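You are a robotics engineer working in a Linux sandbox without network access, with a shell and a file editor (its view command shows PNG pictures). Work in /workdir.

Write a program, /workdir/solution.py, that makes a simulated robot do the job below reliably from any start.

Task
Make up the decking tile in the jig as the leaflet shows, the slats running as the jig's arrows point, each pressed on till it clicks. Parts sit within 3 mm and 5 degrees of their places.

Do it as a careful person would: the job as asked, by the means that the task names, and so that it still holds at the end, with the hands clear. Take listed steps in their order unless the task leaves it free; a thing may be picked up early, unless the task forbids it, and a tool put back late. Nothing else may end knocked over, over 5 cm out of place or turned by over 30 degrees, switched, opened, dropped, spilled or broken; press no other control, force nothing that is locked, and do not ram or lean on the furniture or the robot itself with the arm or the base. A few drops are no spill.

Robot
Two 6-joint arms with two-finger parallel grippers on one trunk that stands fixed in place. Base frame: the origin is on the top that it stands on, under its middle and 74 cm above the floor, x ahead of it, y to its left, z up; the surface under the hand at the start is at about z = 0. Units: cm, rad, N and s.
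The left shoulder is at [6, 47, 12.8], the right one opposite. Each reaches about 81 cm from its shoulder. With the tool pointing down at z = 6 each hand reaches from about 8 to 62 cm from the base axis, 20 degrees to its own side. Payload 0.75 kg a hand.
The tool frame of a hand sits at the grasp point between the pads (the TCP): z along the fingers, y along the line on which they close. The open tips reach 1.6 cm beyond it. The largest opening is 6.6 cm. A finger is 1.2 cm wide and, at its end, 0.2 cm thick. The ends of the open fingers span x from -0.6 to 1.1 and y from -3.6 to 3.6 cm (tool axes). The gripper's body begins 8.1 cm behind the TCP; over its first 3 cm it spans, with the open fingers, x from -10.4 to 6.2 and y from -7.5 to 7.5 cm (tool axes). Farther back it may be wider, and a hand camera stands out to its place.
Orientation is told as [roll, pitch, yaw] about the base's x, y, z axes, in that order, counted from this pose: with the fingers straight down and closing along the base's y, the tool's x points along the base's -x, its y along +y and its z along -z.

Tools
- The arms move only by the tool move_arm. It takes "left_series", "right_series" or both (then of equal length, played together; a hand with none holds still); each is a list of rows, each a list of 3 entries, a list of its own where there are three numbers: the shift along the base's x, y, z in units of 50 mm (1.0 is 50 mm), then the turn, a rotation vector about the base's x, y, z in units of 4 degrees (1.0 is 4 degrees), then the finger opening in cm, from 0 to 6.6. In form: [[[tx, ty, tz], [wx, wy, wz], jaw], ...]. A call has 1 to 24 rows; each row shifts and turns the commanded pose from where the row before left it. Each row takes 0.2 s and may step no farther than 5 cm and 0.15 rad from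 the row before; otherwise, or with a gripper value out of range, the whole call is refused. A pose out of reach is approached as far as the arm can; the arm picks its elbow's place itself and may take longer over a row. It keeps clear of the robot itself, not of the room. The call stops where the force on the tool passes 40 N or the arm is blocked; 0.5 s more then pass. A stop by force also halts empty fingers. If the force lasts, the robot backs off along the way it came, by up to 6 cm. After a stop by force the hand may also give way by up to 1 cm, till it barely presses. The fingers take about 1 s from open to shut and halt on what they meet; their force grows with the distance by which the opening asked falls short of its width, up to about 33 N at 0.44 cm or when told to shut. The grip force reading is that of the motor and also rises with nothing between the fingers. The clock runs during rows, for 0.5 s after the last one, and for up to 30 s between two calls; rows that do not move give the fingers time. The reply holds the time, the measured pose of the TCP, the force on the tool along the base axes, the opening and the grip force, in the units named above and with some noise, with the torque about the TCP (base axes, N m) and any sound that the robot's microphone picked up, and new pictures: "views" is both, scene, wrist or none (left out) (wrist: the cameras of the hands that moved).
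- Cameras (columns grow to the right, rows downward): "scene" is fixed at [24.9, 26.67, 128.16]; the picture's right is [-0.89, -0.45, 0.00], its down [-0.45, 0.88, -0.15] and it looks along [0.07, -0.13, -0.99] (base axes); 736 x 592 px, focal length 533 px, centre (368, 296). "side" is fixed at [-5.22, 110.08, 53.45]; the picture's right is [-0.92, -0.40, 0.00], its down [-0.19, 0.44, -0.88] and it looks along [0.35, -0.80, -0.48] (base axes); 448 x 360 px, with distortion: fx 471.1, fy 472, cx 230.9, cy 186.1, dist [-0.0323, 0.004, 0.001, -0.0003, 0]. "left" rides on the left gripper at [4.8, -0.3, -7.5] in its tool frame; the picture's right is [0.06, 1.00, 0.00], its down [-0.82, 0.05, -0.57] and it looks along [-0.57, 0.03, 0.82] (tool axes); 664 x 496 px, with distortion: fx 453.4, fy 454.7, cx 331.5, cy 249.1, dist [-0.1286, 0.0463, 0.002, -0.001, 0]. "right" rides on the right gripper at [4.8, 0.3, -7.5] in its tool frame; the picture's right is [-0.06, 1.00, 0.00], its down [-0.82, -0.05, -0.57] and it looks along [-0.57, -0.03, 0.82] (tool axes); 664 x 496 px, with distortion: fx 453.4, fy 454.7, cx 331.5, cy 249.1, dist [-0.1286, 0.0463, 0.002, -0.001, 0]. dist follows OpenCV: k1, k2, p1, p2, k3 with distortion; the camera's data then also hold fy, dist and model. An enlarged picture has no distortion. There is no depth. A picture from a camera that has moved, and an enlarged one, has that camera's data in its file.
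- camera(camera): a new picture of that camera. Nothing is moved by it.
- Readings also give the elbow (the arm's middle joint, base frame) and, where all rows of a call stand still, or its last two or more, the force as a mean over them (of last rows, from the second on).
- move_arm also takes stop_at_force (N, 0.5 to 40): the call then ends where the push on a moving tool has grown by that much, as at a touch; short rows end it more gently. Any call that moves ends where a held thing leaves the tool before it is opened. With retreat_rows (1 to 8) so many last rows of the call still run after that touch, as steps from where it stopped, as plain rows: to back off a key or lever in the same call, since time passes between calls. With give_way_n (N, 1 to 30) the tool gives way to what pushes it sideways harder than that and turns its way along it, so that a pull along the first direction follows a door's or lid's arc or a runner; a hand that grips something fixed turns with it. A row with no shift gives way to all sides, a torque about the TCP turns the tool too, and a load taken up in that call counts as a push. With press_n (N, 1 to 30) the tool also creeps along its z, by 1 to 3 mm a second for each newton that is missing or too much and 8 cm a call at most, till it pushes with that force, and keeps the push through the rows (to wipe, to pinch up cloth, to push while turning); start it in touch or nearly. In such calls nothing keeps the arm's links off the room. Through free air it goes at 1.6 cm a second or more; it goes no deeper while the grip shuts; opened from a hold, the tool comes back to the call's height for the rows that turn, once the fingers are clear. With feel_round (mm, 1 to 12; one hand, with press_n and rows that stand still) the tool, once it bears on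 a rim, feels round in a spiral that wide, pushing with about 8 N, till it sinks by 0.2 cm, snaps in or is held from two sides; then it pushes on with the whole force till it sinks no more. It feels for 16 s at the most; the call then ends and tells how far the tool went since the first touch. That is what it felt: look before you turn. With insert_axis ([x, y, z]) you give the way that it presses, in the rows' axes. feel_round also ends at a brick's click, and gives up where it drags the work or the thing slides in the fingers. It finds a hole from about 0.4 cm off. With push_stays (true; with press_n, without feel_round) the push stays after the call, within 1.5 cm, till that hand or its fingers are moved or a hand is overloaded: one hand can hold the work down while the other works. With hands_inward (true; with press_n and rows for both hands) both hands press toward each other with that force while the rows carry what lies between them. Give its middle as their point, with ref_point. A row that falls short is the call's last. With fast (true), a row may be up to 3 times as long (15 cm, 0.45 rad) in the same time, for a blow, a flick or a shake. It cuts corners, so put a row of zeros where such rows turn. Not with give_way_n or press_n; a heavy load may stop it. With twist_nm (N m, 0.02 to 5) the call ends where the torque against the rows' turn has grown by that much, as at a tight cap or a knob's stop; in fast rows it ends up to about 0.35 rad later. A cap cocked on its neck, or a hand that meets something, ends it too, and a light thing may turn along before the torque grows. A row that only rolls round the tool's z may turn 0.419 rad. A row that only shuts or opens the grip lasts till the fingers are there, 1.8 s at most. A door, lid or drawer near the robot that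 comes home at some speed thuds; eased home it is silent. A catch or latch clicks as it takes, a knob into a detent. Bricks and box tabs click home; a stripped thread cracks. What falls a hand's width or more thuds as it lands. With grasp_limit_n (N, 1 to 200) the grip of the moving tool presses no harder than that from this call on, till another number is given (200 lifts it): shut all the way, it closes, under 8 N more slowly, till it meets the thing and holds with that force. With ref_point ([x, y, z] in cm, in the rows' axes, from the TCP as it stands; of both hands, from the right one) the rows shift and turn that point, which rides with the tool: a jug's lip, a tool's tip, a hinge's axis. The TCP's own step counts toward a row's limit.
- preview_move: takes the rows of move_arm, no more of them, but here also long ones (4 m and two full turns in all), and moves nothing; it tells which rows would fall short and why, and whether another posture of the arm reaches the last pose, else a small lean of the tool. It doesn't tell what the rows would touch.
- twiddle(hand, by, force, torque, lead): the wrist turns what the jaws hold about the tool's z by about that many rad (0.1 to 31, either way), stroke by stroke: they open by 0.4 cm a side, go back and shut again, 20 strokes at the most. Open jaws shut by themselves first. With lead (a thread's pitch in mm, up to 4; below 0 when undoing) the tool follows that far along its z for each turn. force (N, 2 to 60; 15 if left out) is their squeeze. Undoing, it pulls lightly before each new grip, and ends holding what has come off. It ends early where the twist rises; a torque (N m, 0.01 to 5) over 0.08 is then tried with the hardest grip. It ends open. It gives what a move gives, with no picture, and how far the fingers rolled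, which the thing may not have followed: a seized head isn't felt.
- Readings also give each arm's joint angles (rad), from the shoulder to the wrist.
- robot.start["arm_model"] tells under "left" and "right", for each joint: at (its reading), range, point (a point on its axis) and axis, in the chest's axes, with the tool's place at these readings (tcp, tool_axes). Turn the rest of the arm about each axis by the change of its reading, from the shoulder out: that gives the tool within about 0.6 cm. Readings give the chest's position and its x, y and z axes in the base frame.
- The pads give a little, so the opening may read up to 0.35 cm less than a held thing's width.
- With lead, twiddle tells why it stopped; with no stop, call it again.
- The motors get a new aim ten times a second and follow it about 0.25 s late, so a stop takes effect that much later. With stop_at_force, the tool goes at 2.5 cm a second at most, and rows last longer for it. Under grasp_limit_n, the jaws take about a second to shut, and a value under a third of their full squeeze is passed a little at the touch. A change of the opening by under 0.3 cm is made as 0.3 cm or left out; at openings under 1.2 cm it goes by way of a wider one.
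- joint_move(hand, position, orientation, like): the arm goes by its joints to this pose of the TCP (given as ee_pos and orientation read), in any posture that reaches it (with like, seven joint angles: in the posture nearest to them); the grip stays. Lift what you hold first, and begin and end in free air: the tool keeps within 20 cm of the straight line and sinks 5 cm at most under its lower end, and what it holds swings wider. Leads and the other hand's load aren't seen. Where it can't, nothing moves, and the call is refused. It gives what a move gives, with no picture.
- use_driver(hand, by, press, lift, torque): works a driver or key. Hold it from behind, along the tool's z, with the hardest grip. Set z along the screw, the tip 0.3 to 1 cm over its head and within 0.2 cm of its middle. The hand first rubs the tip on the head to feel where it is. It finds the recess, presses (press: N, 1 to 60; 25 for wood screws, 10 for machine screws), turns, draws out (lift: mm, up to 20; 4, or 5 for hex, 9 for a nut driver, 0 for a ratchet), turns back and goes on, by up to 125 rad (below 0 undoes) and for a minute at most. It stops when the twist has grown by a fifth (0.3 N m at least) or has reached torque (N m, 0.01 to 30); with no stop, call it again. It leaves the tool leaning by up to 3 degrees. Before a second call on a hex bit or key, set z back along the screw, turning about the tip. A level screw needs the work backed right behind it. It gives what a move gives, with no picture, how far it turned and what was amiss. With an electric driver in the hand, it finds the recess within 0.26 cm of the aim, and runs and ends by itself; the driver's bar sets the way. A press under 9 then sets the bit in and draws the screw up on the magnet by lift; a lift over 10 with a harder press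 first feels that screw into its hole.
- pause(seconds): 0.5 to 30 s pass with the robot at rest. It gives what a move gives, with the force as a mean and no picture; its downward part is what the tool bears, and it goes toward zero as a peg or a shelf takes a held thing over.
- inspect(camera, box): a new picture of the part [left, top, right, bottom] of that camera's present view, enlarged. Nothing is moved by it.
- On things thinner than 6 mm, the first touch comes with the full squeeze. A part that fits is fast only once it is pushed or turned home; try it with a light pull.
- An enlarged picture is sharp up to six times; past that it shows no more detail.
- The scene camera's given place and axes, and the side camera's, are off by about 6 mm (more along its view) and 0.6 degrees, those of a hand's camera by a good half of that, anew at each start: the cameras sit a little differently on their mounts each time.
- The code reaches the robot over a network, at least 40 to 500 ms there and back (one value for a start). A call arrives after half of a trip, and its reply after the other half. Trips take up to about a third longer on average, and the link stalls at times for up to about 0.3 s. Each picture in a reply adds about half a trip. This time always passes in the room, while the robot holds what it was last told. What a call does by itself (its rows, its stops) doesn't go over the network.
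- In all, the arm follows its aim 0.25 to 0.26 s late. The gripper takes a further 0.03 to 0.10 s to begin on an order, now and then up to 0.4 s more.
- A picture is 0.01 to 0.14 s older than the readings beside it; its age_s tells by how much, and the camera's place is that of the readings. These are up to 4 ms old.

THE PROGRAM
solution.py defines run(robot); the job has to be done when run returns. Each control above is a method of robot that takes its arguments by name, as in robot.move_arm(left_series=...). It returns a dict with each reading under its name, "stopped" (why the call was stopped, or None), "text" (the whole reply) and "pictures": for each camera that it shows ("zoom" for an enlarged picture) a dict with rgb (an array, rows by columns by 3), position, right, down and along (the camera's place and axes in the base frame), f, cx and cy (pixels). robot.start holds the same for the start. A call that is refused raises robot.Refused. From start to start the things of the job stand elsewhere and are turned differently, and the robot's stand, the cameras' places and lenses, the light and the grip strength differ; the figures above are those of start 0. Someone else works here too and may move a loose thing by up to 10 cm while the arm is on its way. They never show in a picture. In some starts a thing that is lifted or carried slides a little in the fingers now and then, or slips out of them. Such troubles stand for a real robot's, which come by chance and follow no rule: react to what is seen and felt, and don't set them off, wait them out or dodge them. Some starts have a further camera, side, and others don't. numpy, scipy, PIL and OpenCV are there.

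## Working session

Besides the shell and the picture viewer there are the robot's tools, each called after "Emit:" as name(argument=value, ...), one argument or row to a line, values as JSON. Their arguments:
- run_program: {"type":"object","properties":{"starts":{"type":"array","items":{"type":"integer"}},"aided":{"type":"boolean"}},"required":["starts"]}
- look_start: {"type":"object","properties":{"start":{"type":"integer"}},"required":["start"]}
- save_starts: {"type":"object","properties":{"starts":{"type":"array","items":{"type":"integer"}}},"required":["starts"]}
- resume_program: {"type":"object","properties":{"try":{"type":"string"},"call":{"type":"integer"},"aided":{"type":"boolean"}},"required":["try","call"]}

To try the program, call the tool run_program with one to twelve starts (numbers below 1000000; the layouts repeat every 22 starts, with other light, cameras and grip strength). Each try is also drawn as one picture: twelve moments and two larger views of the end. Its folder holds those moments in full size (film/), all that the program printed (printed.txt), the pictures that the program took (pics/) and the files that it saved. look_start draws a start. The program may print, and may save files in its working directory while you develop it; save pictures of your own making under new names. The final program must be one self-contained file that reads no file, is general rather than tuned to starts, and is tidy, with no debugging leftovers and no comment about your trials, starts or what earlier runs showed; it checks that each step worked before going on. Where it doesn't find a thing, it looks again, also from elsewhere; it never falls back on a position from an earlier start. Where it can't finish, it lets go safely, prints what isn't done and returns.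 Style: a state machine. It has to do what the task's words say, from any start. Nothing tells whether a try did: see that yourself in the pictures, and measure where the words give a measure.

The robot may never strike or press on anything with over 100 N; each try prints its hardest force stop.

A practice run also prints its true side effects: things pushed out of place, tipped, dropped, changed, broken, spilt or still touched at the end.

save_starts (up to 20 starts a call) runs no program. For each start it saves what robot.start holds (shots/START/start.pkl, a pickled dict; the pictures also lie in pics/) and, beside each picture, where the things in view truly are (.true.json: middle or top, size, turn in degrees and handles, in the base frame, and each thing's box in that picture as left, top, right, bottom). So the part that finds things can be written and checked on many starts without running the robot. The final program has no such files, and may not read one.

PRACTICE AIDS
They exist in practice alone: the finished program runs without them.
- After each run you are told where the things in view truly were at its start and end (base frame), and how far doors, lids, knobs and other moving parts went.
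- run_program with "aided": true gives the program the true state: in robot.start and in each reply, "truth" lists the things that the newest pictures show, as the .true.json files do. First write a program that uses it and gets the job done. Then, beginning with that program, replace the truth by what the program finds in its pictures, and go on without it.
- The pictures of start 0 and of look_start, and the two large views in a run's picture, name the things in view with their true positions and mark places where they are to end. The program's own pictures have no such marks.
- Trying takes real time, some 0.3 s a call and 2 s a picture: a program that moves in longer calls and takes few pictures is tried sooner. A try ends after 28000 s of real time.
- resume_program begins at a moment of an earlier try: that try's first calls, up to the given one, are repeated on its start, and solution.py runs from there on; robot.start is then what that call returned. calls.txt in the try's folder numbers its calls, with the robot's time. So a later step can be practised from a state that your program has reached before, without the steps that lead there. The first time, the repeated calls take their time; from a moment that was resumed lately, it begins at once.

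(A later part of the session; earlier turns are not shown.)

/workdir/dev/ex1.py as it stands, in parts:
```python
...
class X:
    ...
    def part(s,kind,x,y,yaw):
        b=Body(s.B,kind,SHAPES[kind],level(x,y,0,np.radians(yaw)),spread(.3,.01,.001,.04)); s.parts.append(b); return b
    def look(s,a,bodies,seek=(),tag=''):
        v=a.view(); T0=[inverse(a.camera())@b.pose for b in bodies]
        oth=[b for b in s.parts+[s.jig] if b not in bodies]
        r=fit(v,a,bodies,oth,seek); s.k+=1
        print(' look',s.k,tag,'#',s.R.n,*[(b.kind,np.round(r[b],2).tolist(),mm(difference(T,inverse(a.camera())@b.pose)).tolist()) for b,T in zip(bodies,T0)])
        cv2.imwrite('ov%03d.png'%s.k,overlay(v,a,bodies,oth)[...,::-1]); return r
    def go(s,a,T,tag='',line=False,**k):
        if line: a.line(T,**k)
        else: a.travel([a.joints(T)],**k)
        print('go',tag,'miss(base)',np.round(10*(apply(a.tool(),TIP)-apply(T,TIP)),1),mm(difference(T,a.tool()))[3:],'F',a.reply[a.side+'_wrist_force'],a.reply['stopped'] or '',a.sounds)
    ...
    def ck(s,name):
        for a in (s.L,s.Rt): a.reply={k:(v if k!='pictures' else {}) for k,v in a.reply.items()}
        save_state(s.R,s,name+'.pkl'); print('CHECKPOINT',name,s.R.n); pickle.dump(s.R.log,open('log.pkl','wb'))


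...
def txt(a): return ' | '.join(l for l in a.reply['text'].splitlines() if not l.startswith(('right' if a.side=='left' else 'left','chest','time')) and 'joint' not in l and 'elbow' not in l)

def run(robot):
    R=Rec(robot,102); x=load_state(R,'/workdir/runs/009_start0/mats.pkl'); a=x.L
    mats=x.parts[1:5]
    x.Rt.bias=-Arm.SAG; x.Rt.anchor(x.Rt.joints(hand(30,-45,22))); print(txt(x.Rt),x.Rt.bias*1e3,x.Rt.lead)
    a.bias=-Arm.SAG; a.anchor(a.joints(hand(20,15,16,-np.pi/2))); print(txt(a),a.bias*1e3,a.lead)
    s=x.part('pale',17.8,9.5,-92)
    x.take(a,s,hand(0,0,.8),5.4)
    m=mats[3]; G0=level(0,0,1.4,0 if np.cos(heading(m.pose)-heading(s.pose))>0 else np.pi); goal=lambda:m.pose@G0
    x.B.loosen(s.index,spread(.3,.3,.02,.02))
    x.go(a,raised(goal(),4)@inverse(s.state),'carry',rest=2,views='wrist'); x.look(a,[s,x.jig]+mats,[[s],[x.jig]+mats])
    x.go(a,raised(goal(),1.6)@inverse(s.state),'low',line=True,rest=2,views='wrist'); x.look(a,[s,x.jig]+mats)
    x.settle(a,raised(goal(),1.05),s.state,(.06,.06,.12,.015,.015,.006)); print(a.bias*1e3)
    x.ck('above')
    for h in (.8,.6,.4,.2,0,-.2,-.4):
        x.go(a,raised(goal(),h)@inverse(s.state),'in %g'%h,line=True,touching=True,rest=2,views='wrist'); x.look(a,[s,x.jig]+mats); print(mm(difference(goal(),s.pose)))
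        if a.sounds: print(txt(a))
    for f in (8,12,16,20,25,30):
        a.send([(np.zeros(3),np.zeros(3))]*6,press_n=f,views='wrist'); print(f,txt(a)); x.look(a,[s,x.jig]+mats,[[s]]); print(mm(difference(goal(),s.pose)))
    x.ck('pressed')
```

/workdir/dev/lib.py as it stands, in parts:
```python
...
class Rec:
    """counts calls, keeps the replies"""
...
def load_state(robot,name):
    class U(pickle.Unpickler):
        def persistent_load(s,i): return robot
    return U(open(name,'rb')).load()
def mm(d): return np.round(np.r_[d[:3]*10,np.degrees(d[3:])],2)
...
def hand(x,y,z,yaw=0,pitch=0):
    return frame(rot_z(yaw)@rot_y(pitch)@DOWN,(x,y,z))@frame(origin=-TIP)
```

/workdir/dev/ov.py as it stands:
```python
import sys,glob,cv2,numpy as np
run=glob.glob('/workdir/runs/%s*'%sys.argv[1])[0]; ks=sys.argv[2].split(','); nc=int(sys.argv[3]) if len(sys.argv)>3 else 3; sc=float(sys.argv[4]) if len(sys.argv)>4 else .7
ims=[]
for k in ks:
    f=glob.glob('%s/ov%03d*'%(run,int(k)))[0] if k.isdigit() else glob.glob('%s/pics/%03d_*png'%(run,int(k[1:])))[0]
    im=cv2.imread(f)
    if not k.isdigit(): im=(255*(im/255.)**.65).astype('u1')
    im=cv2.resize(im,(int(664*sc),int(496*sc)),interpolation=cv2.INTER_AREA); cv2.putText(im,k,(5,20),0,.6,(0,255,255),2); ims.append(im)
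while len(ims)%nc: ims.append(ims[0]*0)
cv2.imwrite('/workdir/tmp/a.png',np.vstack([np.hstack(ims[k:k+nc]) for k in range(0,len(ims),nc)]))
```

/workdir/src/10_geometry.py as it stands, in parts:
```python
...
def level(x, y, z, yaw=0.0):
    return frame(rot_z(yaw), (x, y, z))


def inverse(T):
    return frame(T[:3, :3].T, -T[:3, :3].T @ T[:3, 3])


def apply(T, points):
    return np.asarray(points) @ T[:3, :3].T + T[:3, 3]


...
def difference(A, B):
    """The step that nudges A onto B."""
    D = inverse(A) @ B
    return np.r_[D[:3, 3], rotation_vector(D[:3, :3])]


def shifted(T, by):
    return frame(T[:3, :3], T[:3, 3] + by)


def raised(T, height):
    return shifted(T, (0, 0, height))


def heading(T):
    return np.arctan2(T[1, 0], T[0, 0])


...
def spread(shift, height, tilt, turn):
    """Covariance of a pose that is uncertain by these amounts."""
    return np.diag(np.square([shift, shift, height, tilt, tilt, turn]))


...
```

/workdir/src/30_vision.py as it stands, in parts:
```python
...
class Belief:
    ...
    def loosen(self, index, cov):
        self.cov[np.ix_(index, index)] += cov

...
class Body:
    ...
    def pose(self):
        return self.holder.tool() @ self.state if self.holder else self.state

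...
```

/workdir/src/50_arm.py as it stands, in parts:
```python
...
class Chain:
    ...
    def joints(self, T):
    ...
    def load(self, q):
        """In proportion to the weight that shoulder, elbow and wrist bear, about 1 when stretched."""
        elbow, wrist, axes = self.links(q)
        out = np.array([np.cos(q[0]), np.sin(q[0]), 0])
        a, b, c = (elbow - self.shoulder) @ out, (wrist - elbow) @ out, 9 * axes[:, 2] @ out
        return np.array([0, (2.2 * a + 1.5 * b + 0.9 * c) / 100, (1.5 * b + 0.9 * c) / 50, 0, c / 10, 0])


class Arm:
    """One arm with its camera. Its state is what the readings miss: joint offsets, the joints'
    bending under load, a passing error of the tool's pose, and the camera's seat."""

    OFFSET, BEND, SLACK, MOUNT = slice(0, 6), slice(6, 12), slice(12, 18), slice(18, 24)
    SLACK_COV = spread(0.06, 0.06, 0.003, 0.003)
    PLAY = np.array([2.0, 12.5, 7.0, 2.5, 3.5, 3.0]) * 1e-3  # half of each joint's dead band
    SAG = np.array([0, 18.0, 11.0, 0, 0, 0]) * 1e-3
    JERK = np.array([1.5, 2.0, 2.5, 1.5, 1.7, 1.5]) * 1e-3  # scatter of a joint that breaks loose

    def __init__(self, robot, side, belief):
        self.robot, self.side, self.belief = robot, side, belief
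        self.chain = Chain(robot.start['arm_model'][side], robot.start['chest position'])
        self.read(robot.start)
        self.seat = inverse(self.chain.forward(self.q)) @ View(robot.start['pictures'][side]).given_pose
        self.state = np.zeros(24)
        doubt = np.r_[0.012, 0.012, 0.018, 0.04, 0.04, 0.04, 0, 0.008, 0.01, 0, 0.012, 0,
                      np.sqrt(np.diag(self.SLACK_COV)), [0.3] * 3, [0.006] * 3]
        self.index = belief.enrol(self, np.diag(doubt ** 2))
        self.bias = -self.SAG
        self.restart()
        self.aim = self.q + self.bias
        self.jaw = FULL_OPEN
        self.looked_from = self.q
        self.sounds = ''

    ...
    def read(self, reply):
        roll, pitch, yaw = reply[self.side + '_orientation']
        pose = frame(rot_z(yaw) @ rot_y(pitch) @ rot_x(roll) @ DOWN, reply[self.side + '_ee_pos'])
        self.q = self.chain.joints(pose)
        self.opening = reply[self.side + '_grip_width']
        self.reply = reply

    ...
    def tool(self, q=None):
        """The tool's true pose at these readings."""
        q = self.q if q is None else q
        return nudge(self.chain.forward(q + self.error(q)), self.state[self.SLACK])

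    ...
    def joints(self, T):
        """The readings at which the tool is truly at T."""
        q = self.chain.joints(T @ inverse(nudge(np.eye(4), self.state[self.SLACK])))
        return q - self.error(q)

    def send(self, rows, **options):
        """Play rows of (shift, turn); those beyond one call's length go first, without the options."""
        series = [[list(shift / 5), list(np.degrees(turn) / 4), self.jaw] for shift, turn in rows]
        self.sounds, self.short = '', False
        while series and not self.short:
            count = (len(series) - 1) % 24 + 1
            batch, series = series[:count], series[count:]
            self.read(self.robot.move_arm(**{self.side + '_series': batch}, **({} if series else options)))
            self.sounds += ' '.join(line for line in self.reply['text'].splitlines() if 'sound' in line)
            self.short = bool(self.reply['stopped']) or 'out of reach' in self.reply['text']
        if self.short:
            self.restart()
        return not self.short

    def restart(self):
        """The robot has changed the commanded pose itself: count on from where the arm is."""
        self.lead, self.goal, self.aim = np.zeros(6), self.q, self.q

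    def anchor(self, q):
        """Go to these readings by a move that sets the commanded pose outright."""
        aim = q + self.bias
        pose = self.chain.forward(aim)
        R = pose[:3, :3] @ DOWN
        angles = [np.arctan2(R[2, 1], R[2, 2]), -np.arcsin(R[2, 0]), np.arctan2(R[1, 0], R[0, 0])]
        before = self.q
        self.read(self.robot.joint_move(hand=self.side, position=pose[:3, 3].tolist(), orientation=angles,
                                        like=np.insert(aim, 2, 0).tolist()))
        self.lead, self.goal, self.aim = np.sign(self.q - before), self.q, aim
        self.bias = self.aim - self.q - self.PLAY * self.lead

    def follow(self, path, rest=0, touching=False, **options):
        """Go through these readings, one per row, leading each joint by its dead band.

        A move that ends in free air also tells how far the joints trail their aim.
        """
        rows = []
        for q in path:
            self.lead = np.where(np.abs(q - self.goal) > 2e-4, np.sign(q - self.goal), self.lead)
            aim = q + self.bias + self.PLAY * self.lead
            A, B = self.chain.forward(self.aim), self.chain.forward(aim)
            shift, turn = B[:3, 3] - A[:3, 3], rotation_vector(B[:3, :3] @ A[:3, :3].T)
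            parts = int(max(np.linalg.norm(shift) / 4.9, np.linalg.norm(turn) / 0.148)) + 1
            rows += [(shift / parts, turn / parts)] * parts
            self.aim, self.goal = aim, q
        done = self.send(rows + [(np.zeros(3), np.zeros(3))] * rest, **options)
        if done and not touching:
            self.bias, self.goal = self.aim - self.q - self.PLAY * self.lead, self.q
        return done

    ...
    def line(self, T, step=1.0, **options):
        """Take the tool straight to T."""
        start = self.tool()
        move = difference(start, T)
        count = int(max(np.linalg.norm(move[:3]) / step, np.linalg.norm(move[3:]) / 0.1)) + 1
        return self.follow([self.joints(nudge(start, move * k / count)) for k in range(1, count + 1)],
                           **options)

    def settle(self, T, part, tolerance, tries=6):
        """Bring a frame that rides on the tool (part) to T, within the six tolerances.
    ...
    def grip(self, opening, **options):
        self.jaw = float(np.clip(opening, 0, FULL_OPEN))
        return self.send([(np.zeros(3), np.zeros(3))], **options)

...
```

View /workdir/tmp/a.png

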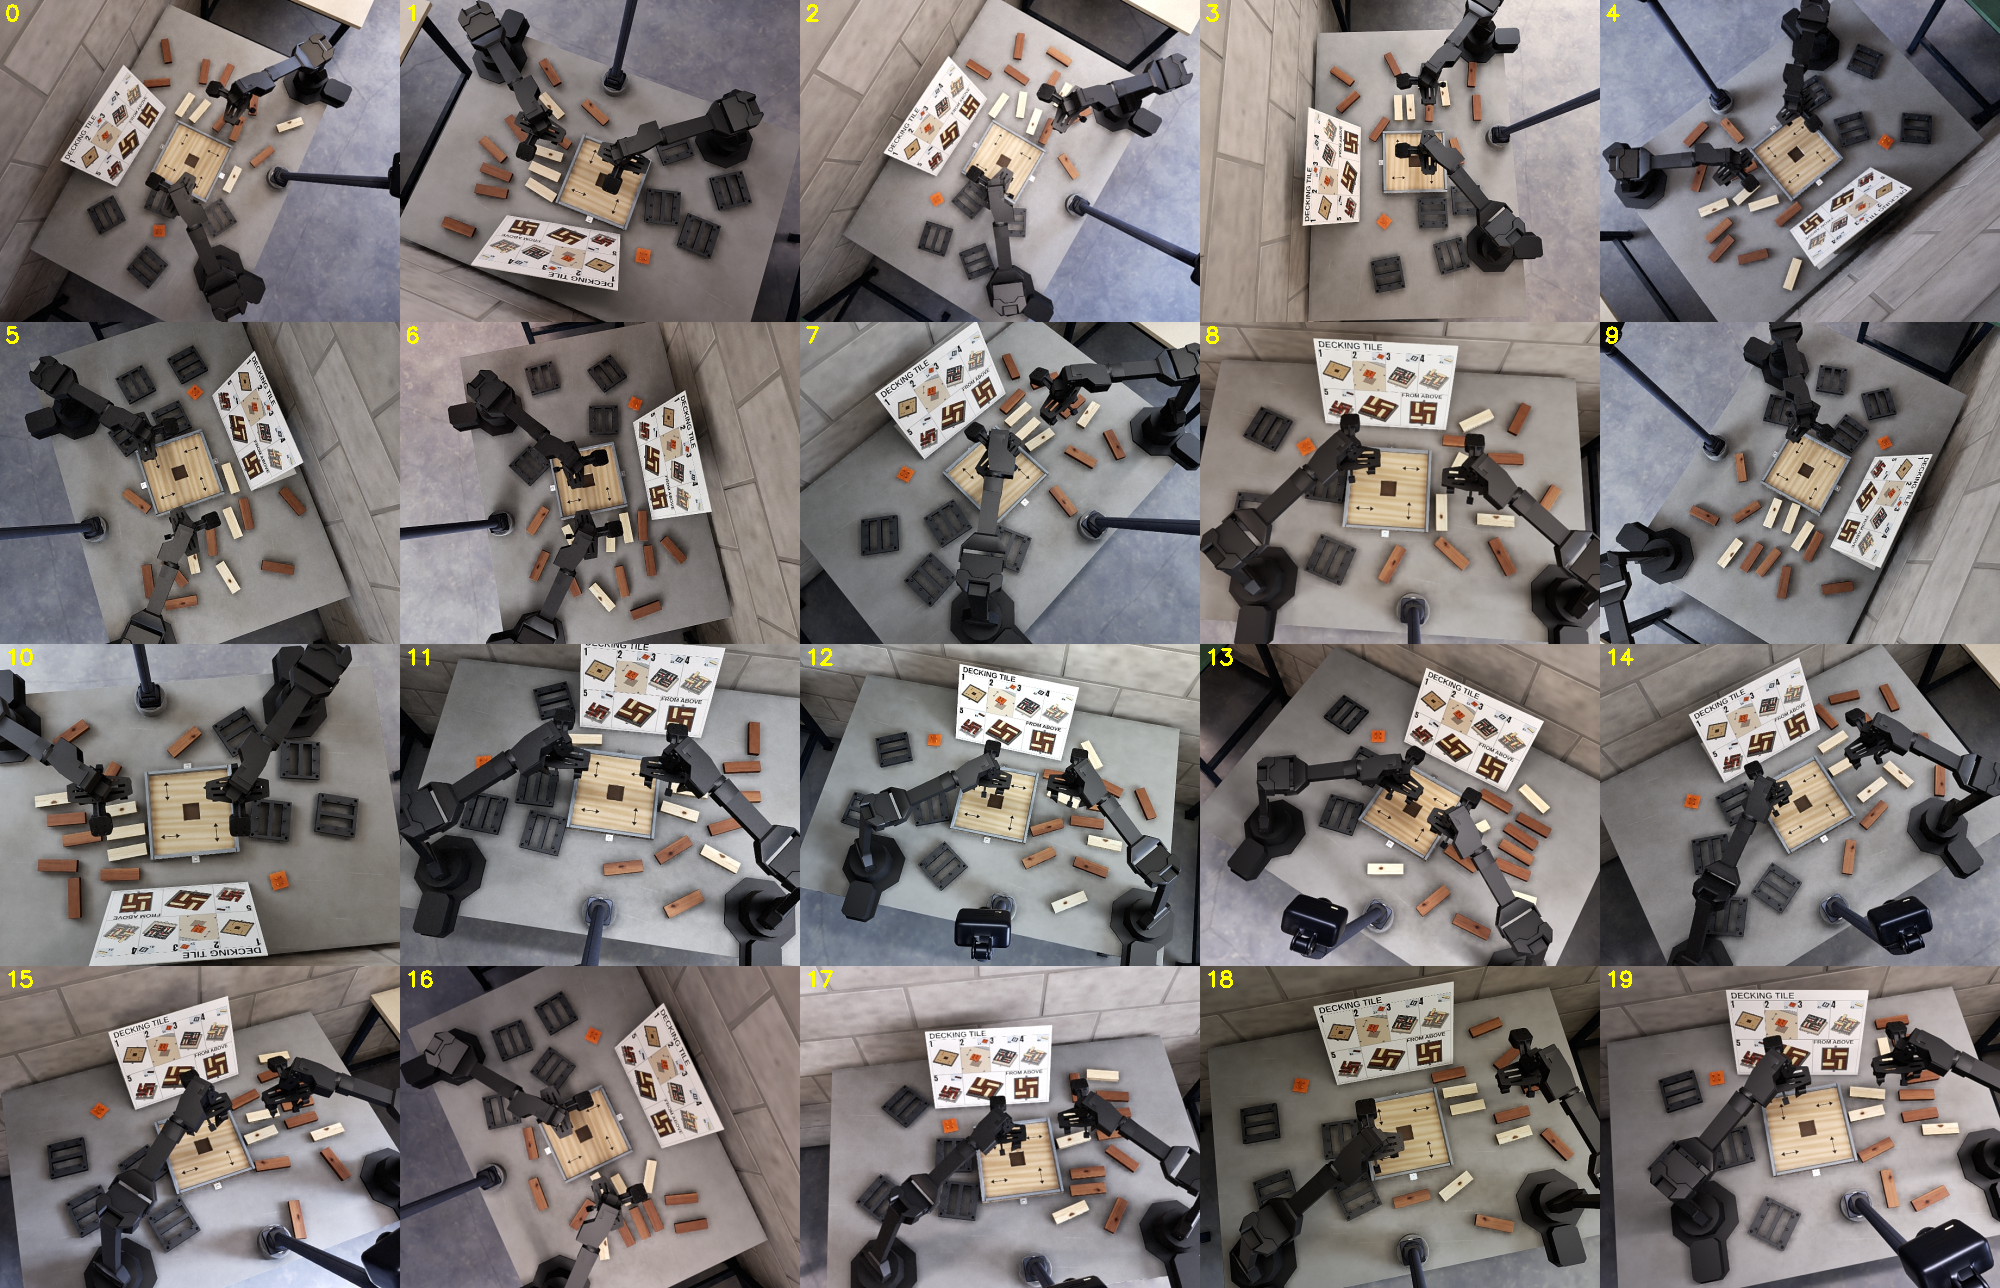

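```bash
cd /workdir; python - <<'E'
s=open('src/50_arm.py').read()
a=s.index("    def anchor(self"); b=s.index("    def follow(self")
s=s[:a]+s[b:]
s=s.replace("""        self.bias = -self.SAG
        self.restart()
        self.aim = self.q + self.bias
""","""        self.restart()
        self.aim = self.q - self.SAG
""")
s=s.replace("aim = q + self.bias + self.PLAY * self.lead","aim = q - self.SAG + self.PLAY * self.lead")
s=s.replace("self.bias, self.goal = self.aim - self.q - self.PLAY * self.lead, self.q","self.aim, self.goal = self.q - self.SAG + self.PLAY * self.lead, self.q")
s=s.replace("if 'sound' in line)","if line.startswith('heard'))")
s=s.replace("np.array([0, 18.0, 11.0, 0, 0, 0])","np.array([0, 17.0, 8.0, 0, 2.0, 0])").replace("[2.0, 12.5, 7.0, 2.5, 3.5, 3.0]","[2.0, 11.5, 7.0, 2.5, 3.5, 3.0]")
open('src/50_arm.py','w').write(s)
s=open('dev/ex1.py').read()
s=s[:s.index('def run(')]
s+='''
def run(robot):
    R=Rec(robot,120); x=load_state(R,'/workdir/runs/010_start0/above.pkl'); a=x.L
    for h in (a,x.Rt): h.aim=h.q-h.SAG+h.PLAY*h.lead
    mats=x.parts[1:5]; s=x.parts[-1]
    m=mats[3]; G0=level(0,0,1.4,0 if np.cos(heading(m.pose)-heading(s.pose))>0 else np.pi); goal=lambda:m.pose@G0
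    tol=(.06,.06,.2,.02,.02,.008)
    for d in [(.25,0),(.4,0),(.55,0),(0,.25),(0,-.4),(0,.55)]:
        T=goal()@level(*d,0)
        x.go(a,raised(T,1.3)@inverse(s.state),'side',line=True); x.settle(a,raised(T,1.1),s.state,tol)
        x.B.loosen(m.index,spread(.1,.001,.0001,.01))
        x.go(a,raised(T,.2)@inverse(s.state),'in',line=True,step=.3,touching=True,rest=2,views='wrist'); g=goal(); x.look(a,[s,x.jig]+mats,[[m]]); print('OFFSET',d,mm(difference(goal(),s.pose)),'mat moved',mm(difference(g,goal())))
        x.go(a,raised(a.tool(),1.2),'up',line=True)
    x.settle(a,raised(goal(),1.1),s.state,tol)
    x.go(a,raised(goal(),.45)@inverse(s.state),'in',line=True,step=.3,touching=True)
    a.grip(4.0,views='wrist'); s.put(raised(goal(),.22),spread(.1,.3,.04,.02)); x.look(a,[s,x.jig]+mats,[[s]]); print('RELEASED',a.opening,mm(difference(goal(),s.pose)))
    x.go(a,raised(a.tool(),4),'up',line=True,rest=2,views='wrist');  x.look(a,[s,x.jig]+mats,[[s]]); print('ABOVE',mm(difference(goal(),s.pose)))
    a.jaw=1.5; x.go(a,goal()@hand(0,0,2.4),'ready',line=True,rest=3)
    for f in (25,30):
        a.send([(np.zeros(3),np.zeros(3))]*10,press_n=f); print(f,txt(a),mm(difference(goal()@hand(0,0,1.8),a.tool())))
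        if a.sounds: break
    a.jaw=1.5; a.goal=a.q; a.aim=a.q-a.SAG; x.go(a,raised(a.tool(),4),'up',line=True); a.jaw=6.6
    x.B.loosen(s.index,spread(.1,.3,.04,.02))
    x.go(a,goal()@hand(0,0,7),'look',line=True,rest=4,views='wrist'); x.look(a,[s,x.jig]+mats,[[s]]); print('PRESSED',mm(difference(goal(),s.pose)))
    x.ck('pale1')
    # drag
    r=x.Rt; d=x.part('dark',71.7,-31.8,-54)
    yaw=np.arctan2(-31.8+47,71.7-6)
    r.jaw=6.6; x.go(r,hand(58,-34,12,yaw,-.3),'over',rest=2,views='wrist'); x.look(r,[d],[[d]])
    x.go(r,hand(67,-33,8,yaw,-.7),'over',rest=2,views='wrist'); x.look(r,[d],[[d]])
    p=apply(d.pose,(-2,0,1.8)); r.jaw=0
    x.go(r,hand(*p[:2],2.6,yaw,-.8),'above',line=True,rest=4)
    x.go(r,hand(*p[:2],1.2,yaw,-.8),'touch',line=True,step=.5,touching=True,rest=2,views='wrist')
    for k in (1,2,3):
        q=p[:2]-4*k*np.array([np.cos(yaw),np.sin(yaw)])
        T=hand(*q,1.2,yaw,-.8); r.follow([r.joints(shifted(T,(4-j)*np.array([np.cos(yaw),np.sin(yaw),0]))) for j in (1,2,3,4)],touching=True,views='wrist'); print(txt(r),apply(r.tool(),TIP),[t for t in r.reply['truth'] if t['centre'][0]>52 and t['centre'][1]<-25])
    x.go(r,raised(r.tool(),6),'up',line=True,rest=2,views='wrist')
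    x.ck('dragged')
'''
open('dev/ex1.py','w').write(s)
E
```

```text
(no output)
```

Emit:
resume_program(
  try="010_start0",
  call=120,
  aided=true,
)

```text
start 0: the program ran to its end; ended at 365 s after 51 calls; force stops 0; side effects: none; picture: runs/011_start0/film.png
truly, at the start (base frame, cm): corner joiner middle [36.5, 43.6, 0.9], turned -63.0 degrees; tile mat middle [34.1, 58.9, 1.1], turned 76.0 degrees; tile mat middle [16.4, 27.3, 1.1], turned -120.0 degrees; tile mat middle [41.3, 31.1, 1.1], turned 5.0 degrees; tile mat middle [60.2, 47.6, 1.1], turned 56.0 degrees; dark slat middle [25.5, -12.3, 0.9], turned -87.0 degrees; pale slat middle [5.0, -24.4, 0.9], turned -135.0 degrees; dark slat middle [41.1, -32.9, 0.9], turned 91.0 degrees; dark slat middle [68.3, -15.6, 0.9], turned 32.0 degrees; pale slat middle [51.8, -11.8, 0.9], turned -96.0 degrees; dark slat middle [24.0, -26.9, 0.9], turned -71.0 degrees; dark slat middle [33.1, -13.1, 0.9], turned 78.0 degrees; pale slat middle [44.4, -12.2, 0.9], turned -103.0 degrees; dark slat middle [10.1, -5.7, 0.9], turned 66.0 degrees; dark slat middle [71.7, -31.8, 0.9], turned -54.0 degrees; pale slat middle [17.8, 9.5, 0.9], turned 88.0 degrees
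truly, at the end (base frame, cm): corner joiner middle [37.6, 9.9, 1.8], turned -90.0 degrees; tile mat middle [31.3, 16.1, 2.5], turned 90.0 degrees; tile mat middle [31.4, 3.6, 2.5], turned 180.0 degrees; tile mat middle [43.8, 16.2, 2.5], turned 0.0 degrees; tile mat middle [43.8, 3.7, 2.5], turned 90.0 degrees; dark slat middle [25.5, -12.3, 0.9], turned -87.0 degrees; pale slat middle [5.0, -24.4, 0.9], turned -135.0 degrees; dark slat middle [41.1, -32.9, 0.9], turned 91.0 degrees; dark slat middle [68.3, -15.6, 0.9], turned 32.0 degrees; pale slat middle [51.8, -11.8, 0.9], turned -96.0 degrees; dark slat middle [24.0, -26.9, 0.9], turned -71.0 degrees; dark slat middle [33.1, -13.1, 0.9], turned 78.0 degrees; pale slat middle [44.4, -12.2, 0.9], turned -103.0 degrees; dark slat middle [10.1, -5.7, 0.9], turned 66.0 degrees; dark slat middle [71.7, -31.8, 0.9], turned -54.0 degrees; pale slat middle [31.3, 16.1, 3.8], turned 90.0 degrees
 heard: snap | stops so far: 1, the hardest at 40 N [ 0.42  0.03 -0.53 -0.91 -0.7   0.15]
go up miss(base) [ -3.6   3.2 -18.3] [ 1.4   1.76 -0.13] F [0.7, -0.8, -4.7]  
go look miss(base) [-1.6 -0.1  0.8] [ 0.   -0.26  0.03] F [0.4, -1.9, -5.7]  
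 look 70  # 163 ('pale', [1.0, 67.35], [-0.25, -0.0, -0.34, 0.06, -0.0, -0.21]) ('jig', [0.98, 122.14], [-0.1, -0.21, -0.44, -0.03, 0.13, -0.07]) ('mat', [1.0, 69.58], [-0.07, -0.28, -0.62, -0.08, 0.25, -0.1]) ('mat', [1.0, 268.47], [-0.19, -0.18, -0.29, -0.01, 0.14, -0.08]) ('mat', [1.0, 96.25], [-0.25, 0.11, -0.73, 0.15, 0.22, -0.19]) ('mat', [0.95, 197.78], [-0.2, -0.07, -0.27, 0.17, 0.01, -0.16])
PRESSED [-1.1  -0.02  2.52 -0.08  0.32 -0.26]
CHECKPOINT pale1 163
go over miss(base) [ 0.2  0.5 -4.8] [-0.23  0.97  0.01] F [-8.2, -3.2, -1.3]  
 look 71  # 164 ('dark', [0.99, 91.36], [5.91, -1.96, 6.08, 0.67, -0.67, -0.07])
go over miss(base) [-1.3 -0.5 -0.5] [ 0.17  0.07 -0.06] F [1.9, -0.6, 3.5]  
 look 72  # 165 ('dark', [0.97, 105.77], [1.71, -3.34, 2.14, -0.24, -0.48, -0.04])
go above miss(base) [ 0.8 -0.4  0.5] [-0.14  0.1   0.33] F [-9.3, -2.4, 2.5]  
go touch miss(base) [ 4.7  1.  10.8] [-0.04 -1.57 -0.05] F [-0.3, -0.5, 9.2]  
right_ee_pos: [65.34, -29.97, 2.89] | right_orientation: [-0.054, -0.838, 0.328] | right_wrist_force: [9.8, 3.3, -4.6] | right_ft_torque: [-0.12, 0.14, 0.02] | right_grip_width: 0.0 | right_finger_force: 25.8 | stops so far: 1, the hardest at 40 N [ 66.38 -31.76   0.8 ] [{'name': 'dark slat', 'centre': [71.7, -31.8, 0.9], 'size': [12.0, 3.6, 1.8], 'yaw': -54.0, 'tilt': 0, 'foot_top_z': [0.0, 1.8]}]
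right_ee_pos: [61.35, -30.88, 3.15] | right_orientation: [-0.04, -0.834, 0.325] | right_wrist_force: [7.4, 4.2, -5.8] | right_ft_torque: [-0.17, 0.17, -0.05] | right_grip_width: 0.0 | right_finger_force: 25.7 | stops so far: 1, the hardest at 40 N [ 62.45 -32.76   0.99] [{'name': 'dark slat', 'centre': [71.7, -31.8, 0.9], 'size': [12.0, 3.6, 1.8], 'yaw': -54.0, 'tilt': 0, 'foot_top_z': [0.0, 1.8]}]
right_ee_pos: [56.7, -31.63, 2.77] | right_orientation: [-0.014, -0.796, 0.318] | right_wrist_force: [8.4, 4.1, -3.9] | right_ft_torque: [0.02, 0.01, -0.03] | right_grip_width: 0.0 | right_finger_force: 25.8 | stops so far: 1, the hardest at 40 N [ 58.88 -32.37   1.89] [{'name': 'dark slat', 'centre': [71.7, -31.8, 0.9], 'size': [12.0, 3.6, 1.8], 'yaw': -54.0, 'tilt': 0, 'foot_top_z': [0.0, 1.8]}]
go up miss(base) [ 0.1  2.4 -0.3] [-0.11  0.17 -0.35] F [-0.1, 1.0, -5.8]  
CHECKPOINT dragged 171
```

```bash
cd /workdir; cut -c1-430 runs/011_start0/printed.txt | sed "s/('jig.*//" | grep -v "^go side\|^go up" | head -42
```

```text
settle 0.88 calls 2 [-0.02 -0.15  0.99 -0.03  0.35 -0.4 ]
go in miss(base) [0.6 1.3 0.5] [ 0.2   0.03 -0.53] F [0.5, 0.5, 8.7]  
 look 62  # 124 ('pale', [0.99, 60.26], [0.03, 0.0, 0.02, 0.02, 0.07, -0.0]) 
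OFFSET (0.25, 0) [-0.08  0.14  2.39 -0.27  0.03  0.34] mat moved [ 1.31  0.35 -0.01  0.06  0.    0.17]
settle 0.27 calls 1 [ 0.07  0.16  0.01 -0.09  0.21  0.1 ]
go in miss(base) [ 1.  -1.4  5.9] [-0.03 -0.07  0.09] F [0.4, -0.4, 15.8]  
 look 63  # 128 ('pale', [0.97, 60.22], [0.04, 0.02, -0.0, 0.06, 0.08, 0.0]) 
OFFSET (0.4, 0) [ 5.75  1.53  7.92  0.05  0.04 -0.52] mat moved [-0.5  -0.72 -0.01  0.04  0.03  0.37]
settle 0.85 calls 1 [-0.18 -0.48 -1.69 -0.31  0.35  0.29]
go in miss(base) [ 0.3 -1.1  5.9] [-0.06 -0.37  0.13] F [0.7, -0.1, 16.0]  
 look 64  # 132 ('pale', [0.95, 60.2], [0.04, 0.0, 0.01, 0.01, 0.13, 0.0]) 
OFFSET (0.55, 0) [ 6.65  0.45  7.87  0.04 -0.25 -0.15] mat moved [-0.04 -0.03  0.    0.02  0.02  0.01]
settle 0.54 calls 3 [ 0.22  0.27 -1.08 -0.07 -0.22 -0.09]
go in miss(base) [ 1.4 -1.   5.9] [-0.44 -0.33  0.05] F [2.0, 0.2, 13.9]  
 look 65  # 138 ('pale', [0.97, 60.17], [0.04, 0.01, 0.01, 0.02, 0.11, 0.0]) 
OFFSET (0, 0.25) [ 1.08  3.89  7.92  0.4  -0.26 -0.01] mat moved [-0.06  0.07 -0.    0.03  0.02 -0.05]
settle 0.73 calls 6 [ 0.15 -0.19  0.13  0.29 -0.23  0.33]
go in miss(base) [ 3.2 -0.4  1.1] [-0.18 -0.46 -0.41] F [0.4, 0.4, 6.0]  
 look 66  # 147 ('pale', [0.72, 60.11], [0.16, 0.0, 0.01, 0.01, 0.17, 0.01]) 
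OFFSET (0, -0.4) [ 0.5  -0.03  3.15  0.13 -0.35  0.51] mat moved [ 0.24 -0.72  0.    0.02  0.   -0.07]
settle 0.83 calls 2 [ 0.5   0.19  1.21 -0.04  0.32  0.11]
go in miss(base) [ 1.  -0.1  5.5] [-0.56 -0.48 -0.35] F [-0.3, -0.2, 16.8]  
 look 67  # 152 ('pale', [1.0, 60.11], [-0.03, 0.01, 0.04, 0.02, 0.08, 0.0]) 
OFFSET (0, 0.55) [ 0.39  7.22  7.59  0.57 -0.43  0.33] mat moved [-0.23 -0.5   0.01  0.01  0.02  0.04]
settle 0.99 calls 3 [ 0.13 -0.28 -0.13 -0.68  1.13 -0.04]
go in miss(base) [ 0.1 -0.1  0.1] [-0.15 -0.05  0.21] F [6.9, -9.3, -2.7]  
 look 68  # 158 ('pale', [0.98, 73.06], [-0.39, 0.17, 0.15, -0.37, 0.23, -0.22]) 
RELEASED 3.99 [-0.52  0.12  2.42 -0.37  0.29 -0.23]
 look 69  # 159 ('pale', [1.0, 68.17], [0.01, -0.05, 0.07, -0.08, 0.01, 0.01]) 
ABOVE [-0.65  0.11  2.58 -0.31  0.31 -0.22]
go ready miss(base) [-0.5  0.7  1.1] [-0.27 -0.02  0.05] F [0.7, -0.8, 3.4]  
25 left_ee_pos: [31.23, 16.21, 6.33] | left_orientation: [-0.014, -0.007, -1.513] | left_wrist_force: [-4.0, 6.1, 26.4] | left_mean force: [-2.94, 4.24, 23.16] | left_ft_torque: [0.43, 0.42, -0.07] | left_grip_width: 1.57 | left_finger_force: 2.5 | heard: snap | stops so far: 1, the hardest at 40 N [ 0.42  0.03 -0.53 -0.91 -0.7   0.15]
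go look miss(base) [-1.6 -0.1  0.8] [ 0.   -0.26  0.03] F [0.4, -1.9, -5.7]  
 look 70  # 163 ('pale', [1.0, 67.35], [-0.25, -0.0, -0.34, 0.06, -0.0, -0.21]) 
PRESSED [-1.1  -0.02  2.52 -0.08  0.32 -0.26]
CHECKPOINT pale1 163
go over miss(base) [ 0.2  0.5 -4.8] [-0.23  0.97  0.01] F [-8.2, -3.2, -1.3]  
 look 71  # 164 ('dark', [0.99, 91.36], [5.91, -1.96, 6.08, 0.67, -0.67, -0.07])
go over miss(base) [-1.3 -0.5 -0.5] [ 0.17  0.07 -0.06] F [1.9, -0.6, 3.5]  
 look 72  # 165 ('dark', [0.97, 105.77], [1.71, -3.34, 2.14, -0.24, -0.48, -0.04])
go above miss(base) [ 0.8 -0.4  0.5] [-0.14  0.1   0.33] F [-9.3, -2.4, 2.5]  
go touch miss(base) [ 4.7  1.  10.8] [-0.04 -1.57 -0.05] F [-0.3, -0.5, 9.2]  
```

```bash
cd /workdir
python dev/ov.py 011 69,70,p159,p163 2 1.2
```

```text
Traceback (most recent call last):
  File "/workdir/dev/ov.py", line 5, in <module>
    f=glob.glob('%s/ov%03d*'%(run,int(k)))[0] if k.isdigit() else glob.glob('%s/pics/%03d_*png'%(run,int(k[1:])))[0]
                                                                  ~~~~~~~~~~~~~~~~~~~~~~~~~~~~~~~~~~~~~~~~~~~~~~~^^^
IndexError: list index out of range
```

View /workdir/tmp/a.png

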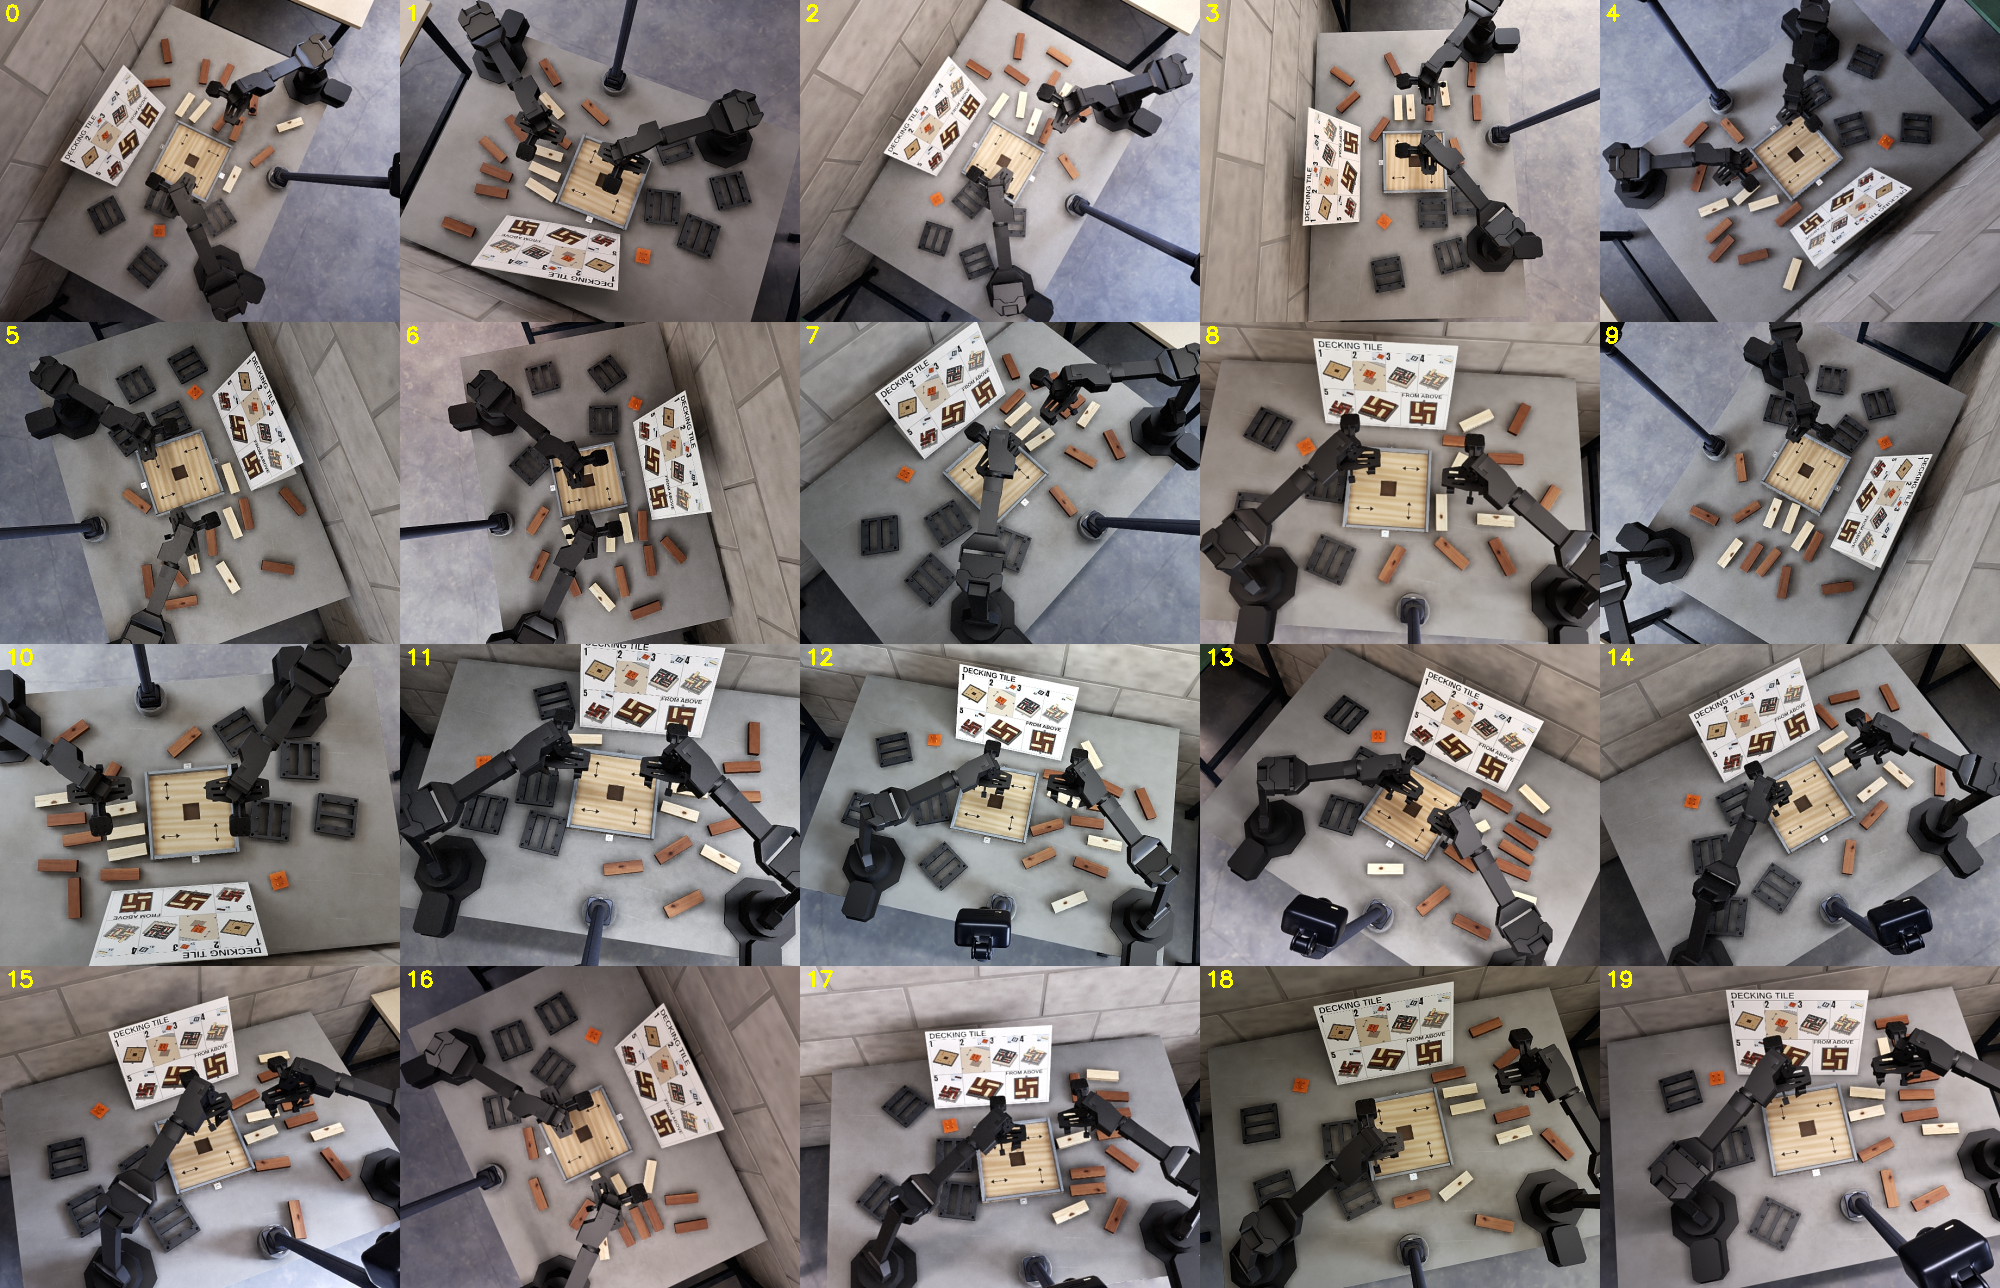

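```bash
cd /workdir; ls runs/011_start0/pics | tr '\n' ' '; sed -i '1a import os; os.system("rm -f /workdir/tmp/a.png")' dev/ov.py; python dev/ov.py 011 69,70 2 1.2
```

```text
163_left.json 163_left.png 168_left.json 168_left.png 172_left.json 172_left.png 179_left.json 179_left.png 188_left.json 188_left.png 194_left.json 194_left.png 200_left.json 200_left.png 201_left.json 201_left.png 206_left.json 206_left.png 207_right.json 207_right.png 208_right.json 208_right.png 210_right.json 210_right.png 212_right.json 212_right.png 213_right.json 213_right.png 214_right.json 214_right.png 215_right.json 215_right.png 
```

View /workdir/tmp/a.png

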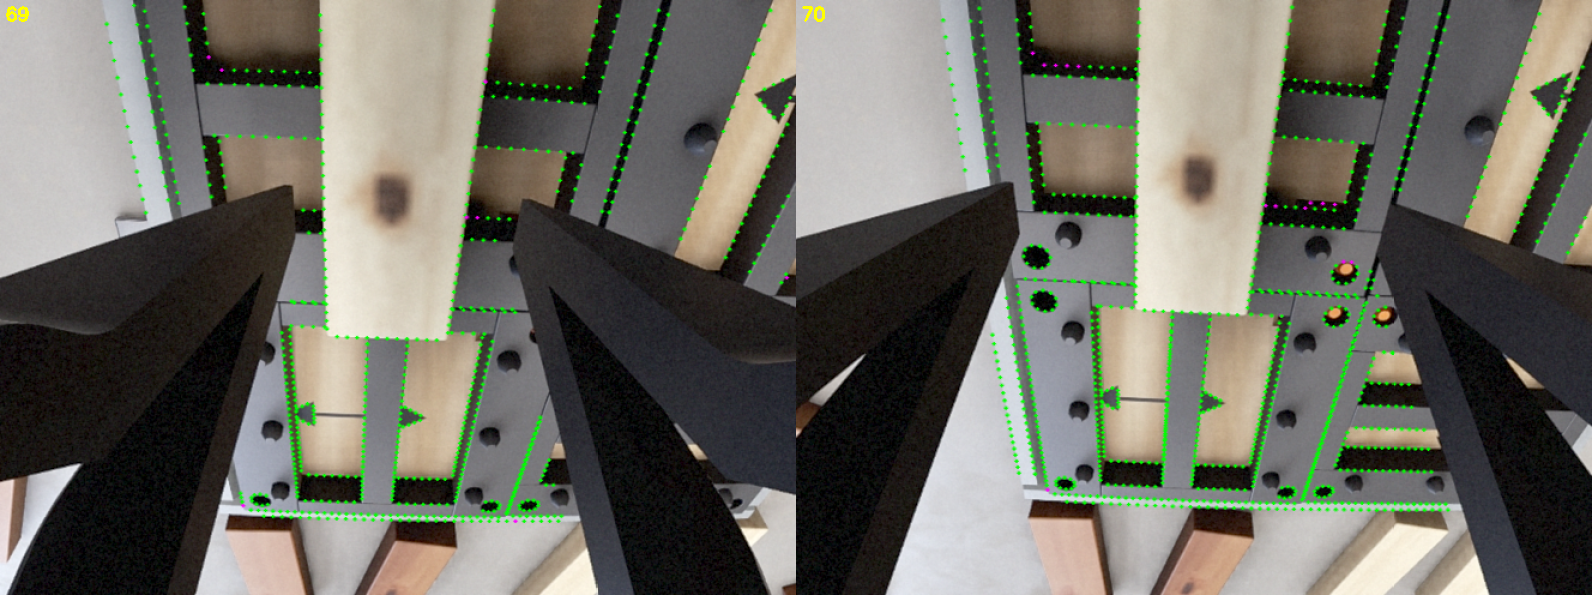

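```bash
cd /workdir; python -c "
import pickle,numpy as np
for run in ('010','011'):
  for n,name,k,r in pickle.load(open(f'runs/{run}_start0/log.pkl','rb')):
    if n>=120 and n<166 and 'views' in k:
        t=[x for x in r['truth'] if x['name']=='pale slat' and abs(x['centre'][1]-16)<2]
        print(run,n,r['left_ee_pos'],[(x['centre'],x['tilt'],x['foot_top_z']) for x in t],'snap' in r['text'], [x['foot_top_z'] for x in r['truth'] if x['name']!='pale slat' and 'slat' not in x['name']][:3])
"
```

```text
010 121 [31.36, 16.21, 6.39] [([31.3, 16.1, 4.6], 0, [3.7, 5.5])] False [[0.9, 2.7], [1.4, 3.6], [1.4, 3.6]]
010 122 [31.37, 16.21, 6.1] [([31.4, 16.1, 4.3], 1, [3.3, 5.2])] False [[0.9, 2.7], [1.4, 3.6], [1.4, 3.6]]
010 123 [31.43, 16.21, 5.98] [([31.4, 16.1, 4.2], 0, [3.2, 5.1])] False [[0.9, 2.7], [1.4, 3.6], [1.4, 3.6]]
010 124 [31.41, 16.17, 5.78] [([31.4, 16.0, 4.0], 0, [3.0, 4.9])] False [[0.9, 2.7], [1.4, 3.6], [1.4, 3.6]]
010 125 [31.45, 16.12, 5.77] [([31.4, 16.0, 4.0], 0, [3.0, 4.9])] False [[0.9, 2.7], [1.4, 3.6], [1.4, 3.6]]
010 126 [31.45, 16.13, 5.72] [([31.5, 16.0, 3.9], 0, [3.0, 4.8])] False [[0.9, 2.7], [1.4, 3.6], [1.4, 3.6]]
010 127 [31.46, 16.13, 5.71] [([31.5, 16.0, 3.9], 0, [3.0, 4.8])] False [[0.9, 2.7], [1.4, 3.6], [1.4, 3.6]]
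010 128 [31.46, 16.13, 5.72] [([31.5, 16.0, 3.9], 0, [3.0, 4.8])] False [[0.9, 2.7], [1.4, 3.6], [1.4, 3.6]]
010 129 [31.47, 16.13, 5.71] [([31.5, 16.0, 3.9], 0, [3.0, 4.8])] False [[0.9, 2.7], [1.4, 3.6], [1.4, 3.6]]
010 130 [31.47, 16.13, 5.71] [([31.5, 16.0, 3.9], 0, [3.0, 4.8])] False [[0.9, 2.7], [1.4, 3.6], [1.4, 3.6]]
010 131 [31.48, 16.13, 5.68] [([31.5, 16.0, 3.9], 0, [3.0, 4.8])] False [[0.9, 2.7], [1.4, 3.6], [1.4, 3.6]]
010 132 [31.47, 16.12, 5.53] [([31.4, 16.0, 3.8], 0, [2.9, 4.7])] True [[0.9, 2.7], [1.4, 3.6], [1.4, 3.6]]
010 133 [31.49, 16.06, 5.33] [([31.4, 16.0, 3.8], 0, [2.9, 4.7])] False [[0.9, 2.7], [1.4, 3.6], [1.4, 3.6]]
011 124 [31.45, 16.12, 5.74] [([31.4, 16.0, 3.9], 0, [3.0, 4.9])] False [[0.9, 2.7], [1.4, 3.6], [1.4, 3.6]]
011 128 [31.52, 15.58, 6.29] [([31.5, 15.5, 4.5], 0, [3.6, 5.4])] False [[0.9, 2.7], [1.4, 3.6], [1.4, 3.6]]
011 132 [31.4, 15.51, 6.29] [([31.4, 15.4, 4.5], 0, [3.6, 5.4])] False [[0.9, 2.7], [1.4, 3.6], [1.4, 3.6]]
011 138 [31.73, 16.08, 6.29] [([31.7, 15.9, 4.5], 0, [3.6, 5.4])] False [[0.9, 2.7], [1.4, 3.6], [1.4, 3.6]]
011 147 [31.28, 16.15, 5.81] [([31.2, 16.0, 4.0], 2, [3.0, 5.1])] False [[0.9, 2.7], [1.4, 3.6], [1.4, 3.6]]
011 152 [31.92, 16.19, 6.25] [([31.9, 16.0, 4.5], 0, [3.6, 5.4])] False [[0.9, 2.7], [1.4, 3.6], [1.4, 3.6]]
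011 158 [31.27, 16.19, 6.02] [([31.2, 16.1, 3.9], 0, [3.0, 4.8])] False [[0.9, 2.7], [1.4, 3.6], [1.4, 3.6]]
011 159 [31.29, 16.2, 10.02] [([31.2, 16.1, 3.9], 0, [3.0, 4.8])] False [[0.9, 2.7], [1.4, 3.6], [1.4, 3.6]]
011 163 [31.01, 16.12, 11.58] [([31.3, 16.1, 3.8], 0, [2.9, 4.7])] False [[0.9, 2.7], [1.4, 3.6], [1.4, 3.6]]
011 164 [31.07, 16.09, 11.7] [([31.3, 16.1, 3.8], 0, [2.9, 4.7])] False [[0.9, 2.7], [1.4, 3.6], [1.4, 3.6]]
011 165 [31.09, 16.09, 11.78] [([31.3, 16.1, 3.8], 0, [2.9, 4.7])] False [[0.9, 2.7], [1.4, 3.6], [1.4, 3.6]]
```

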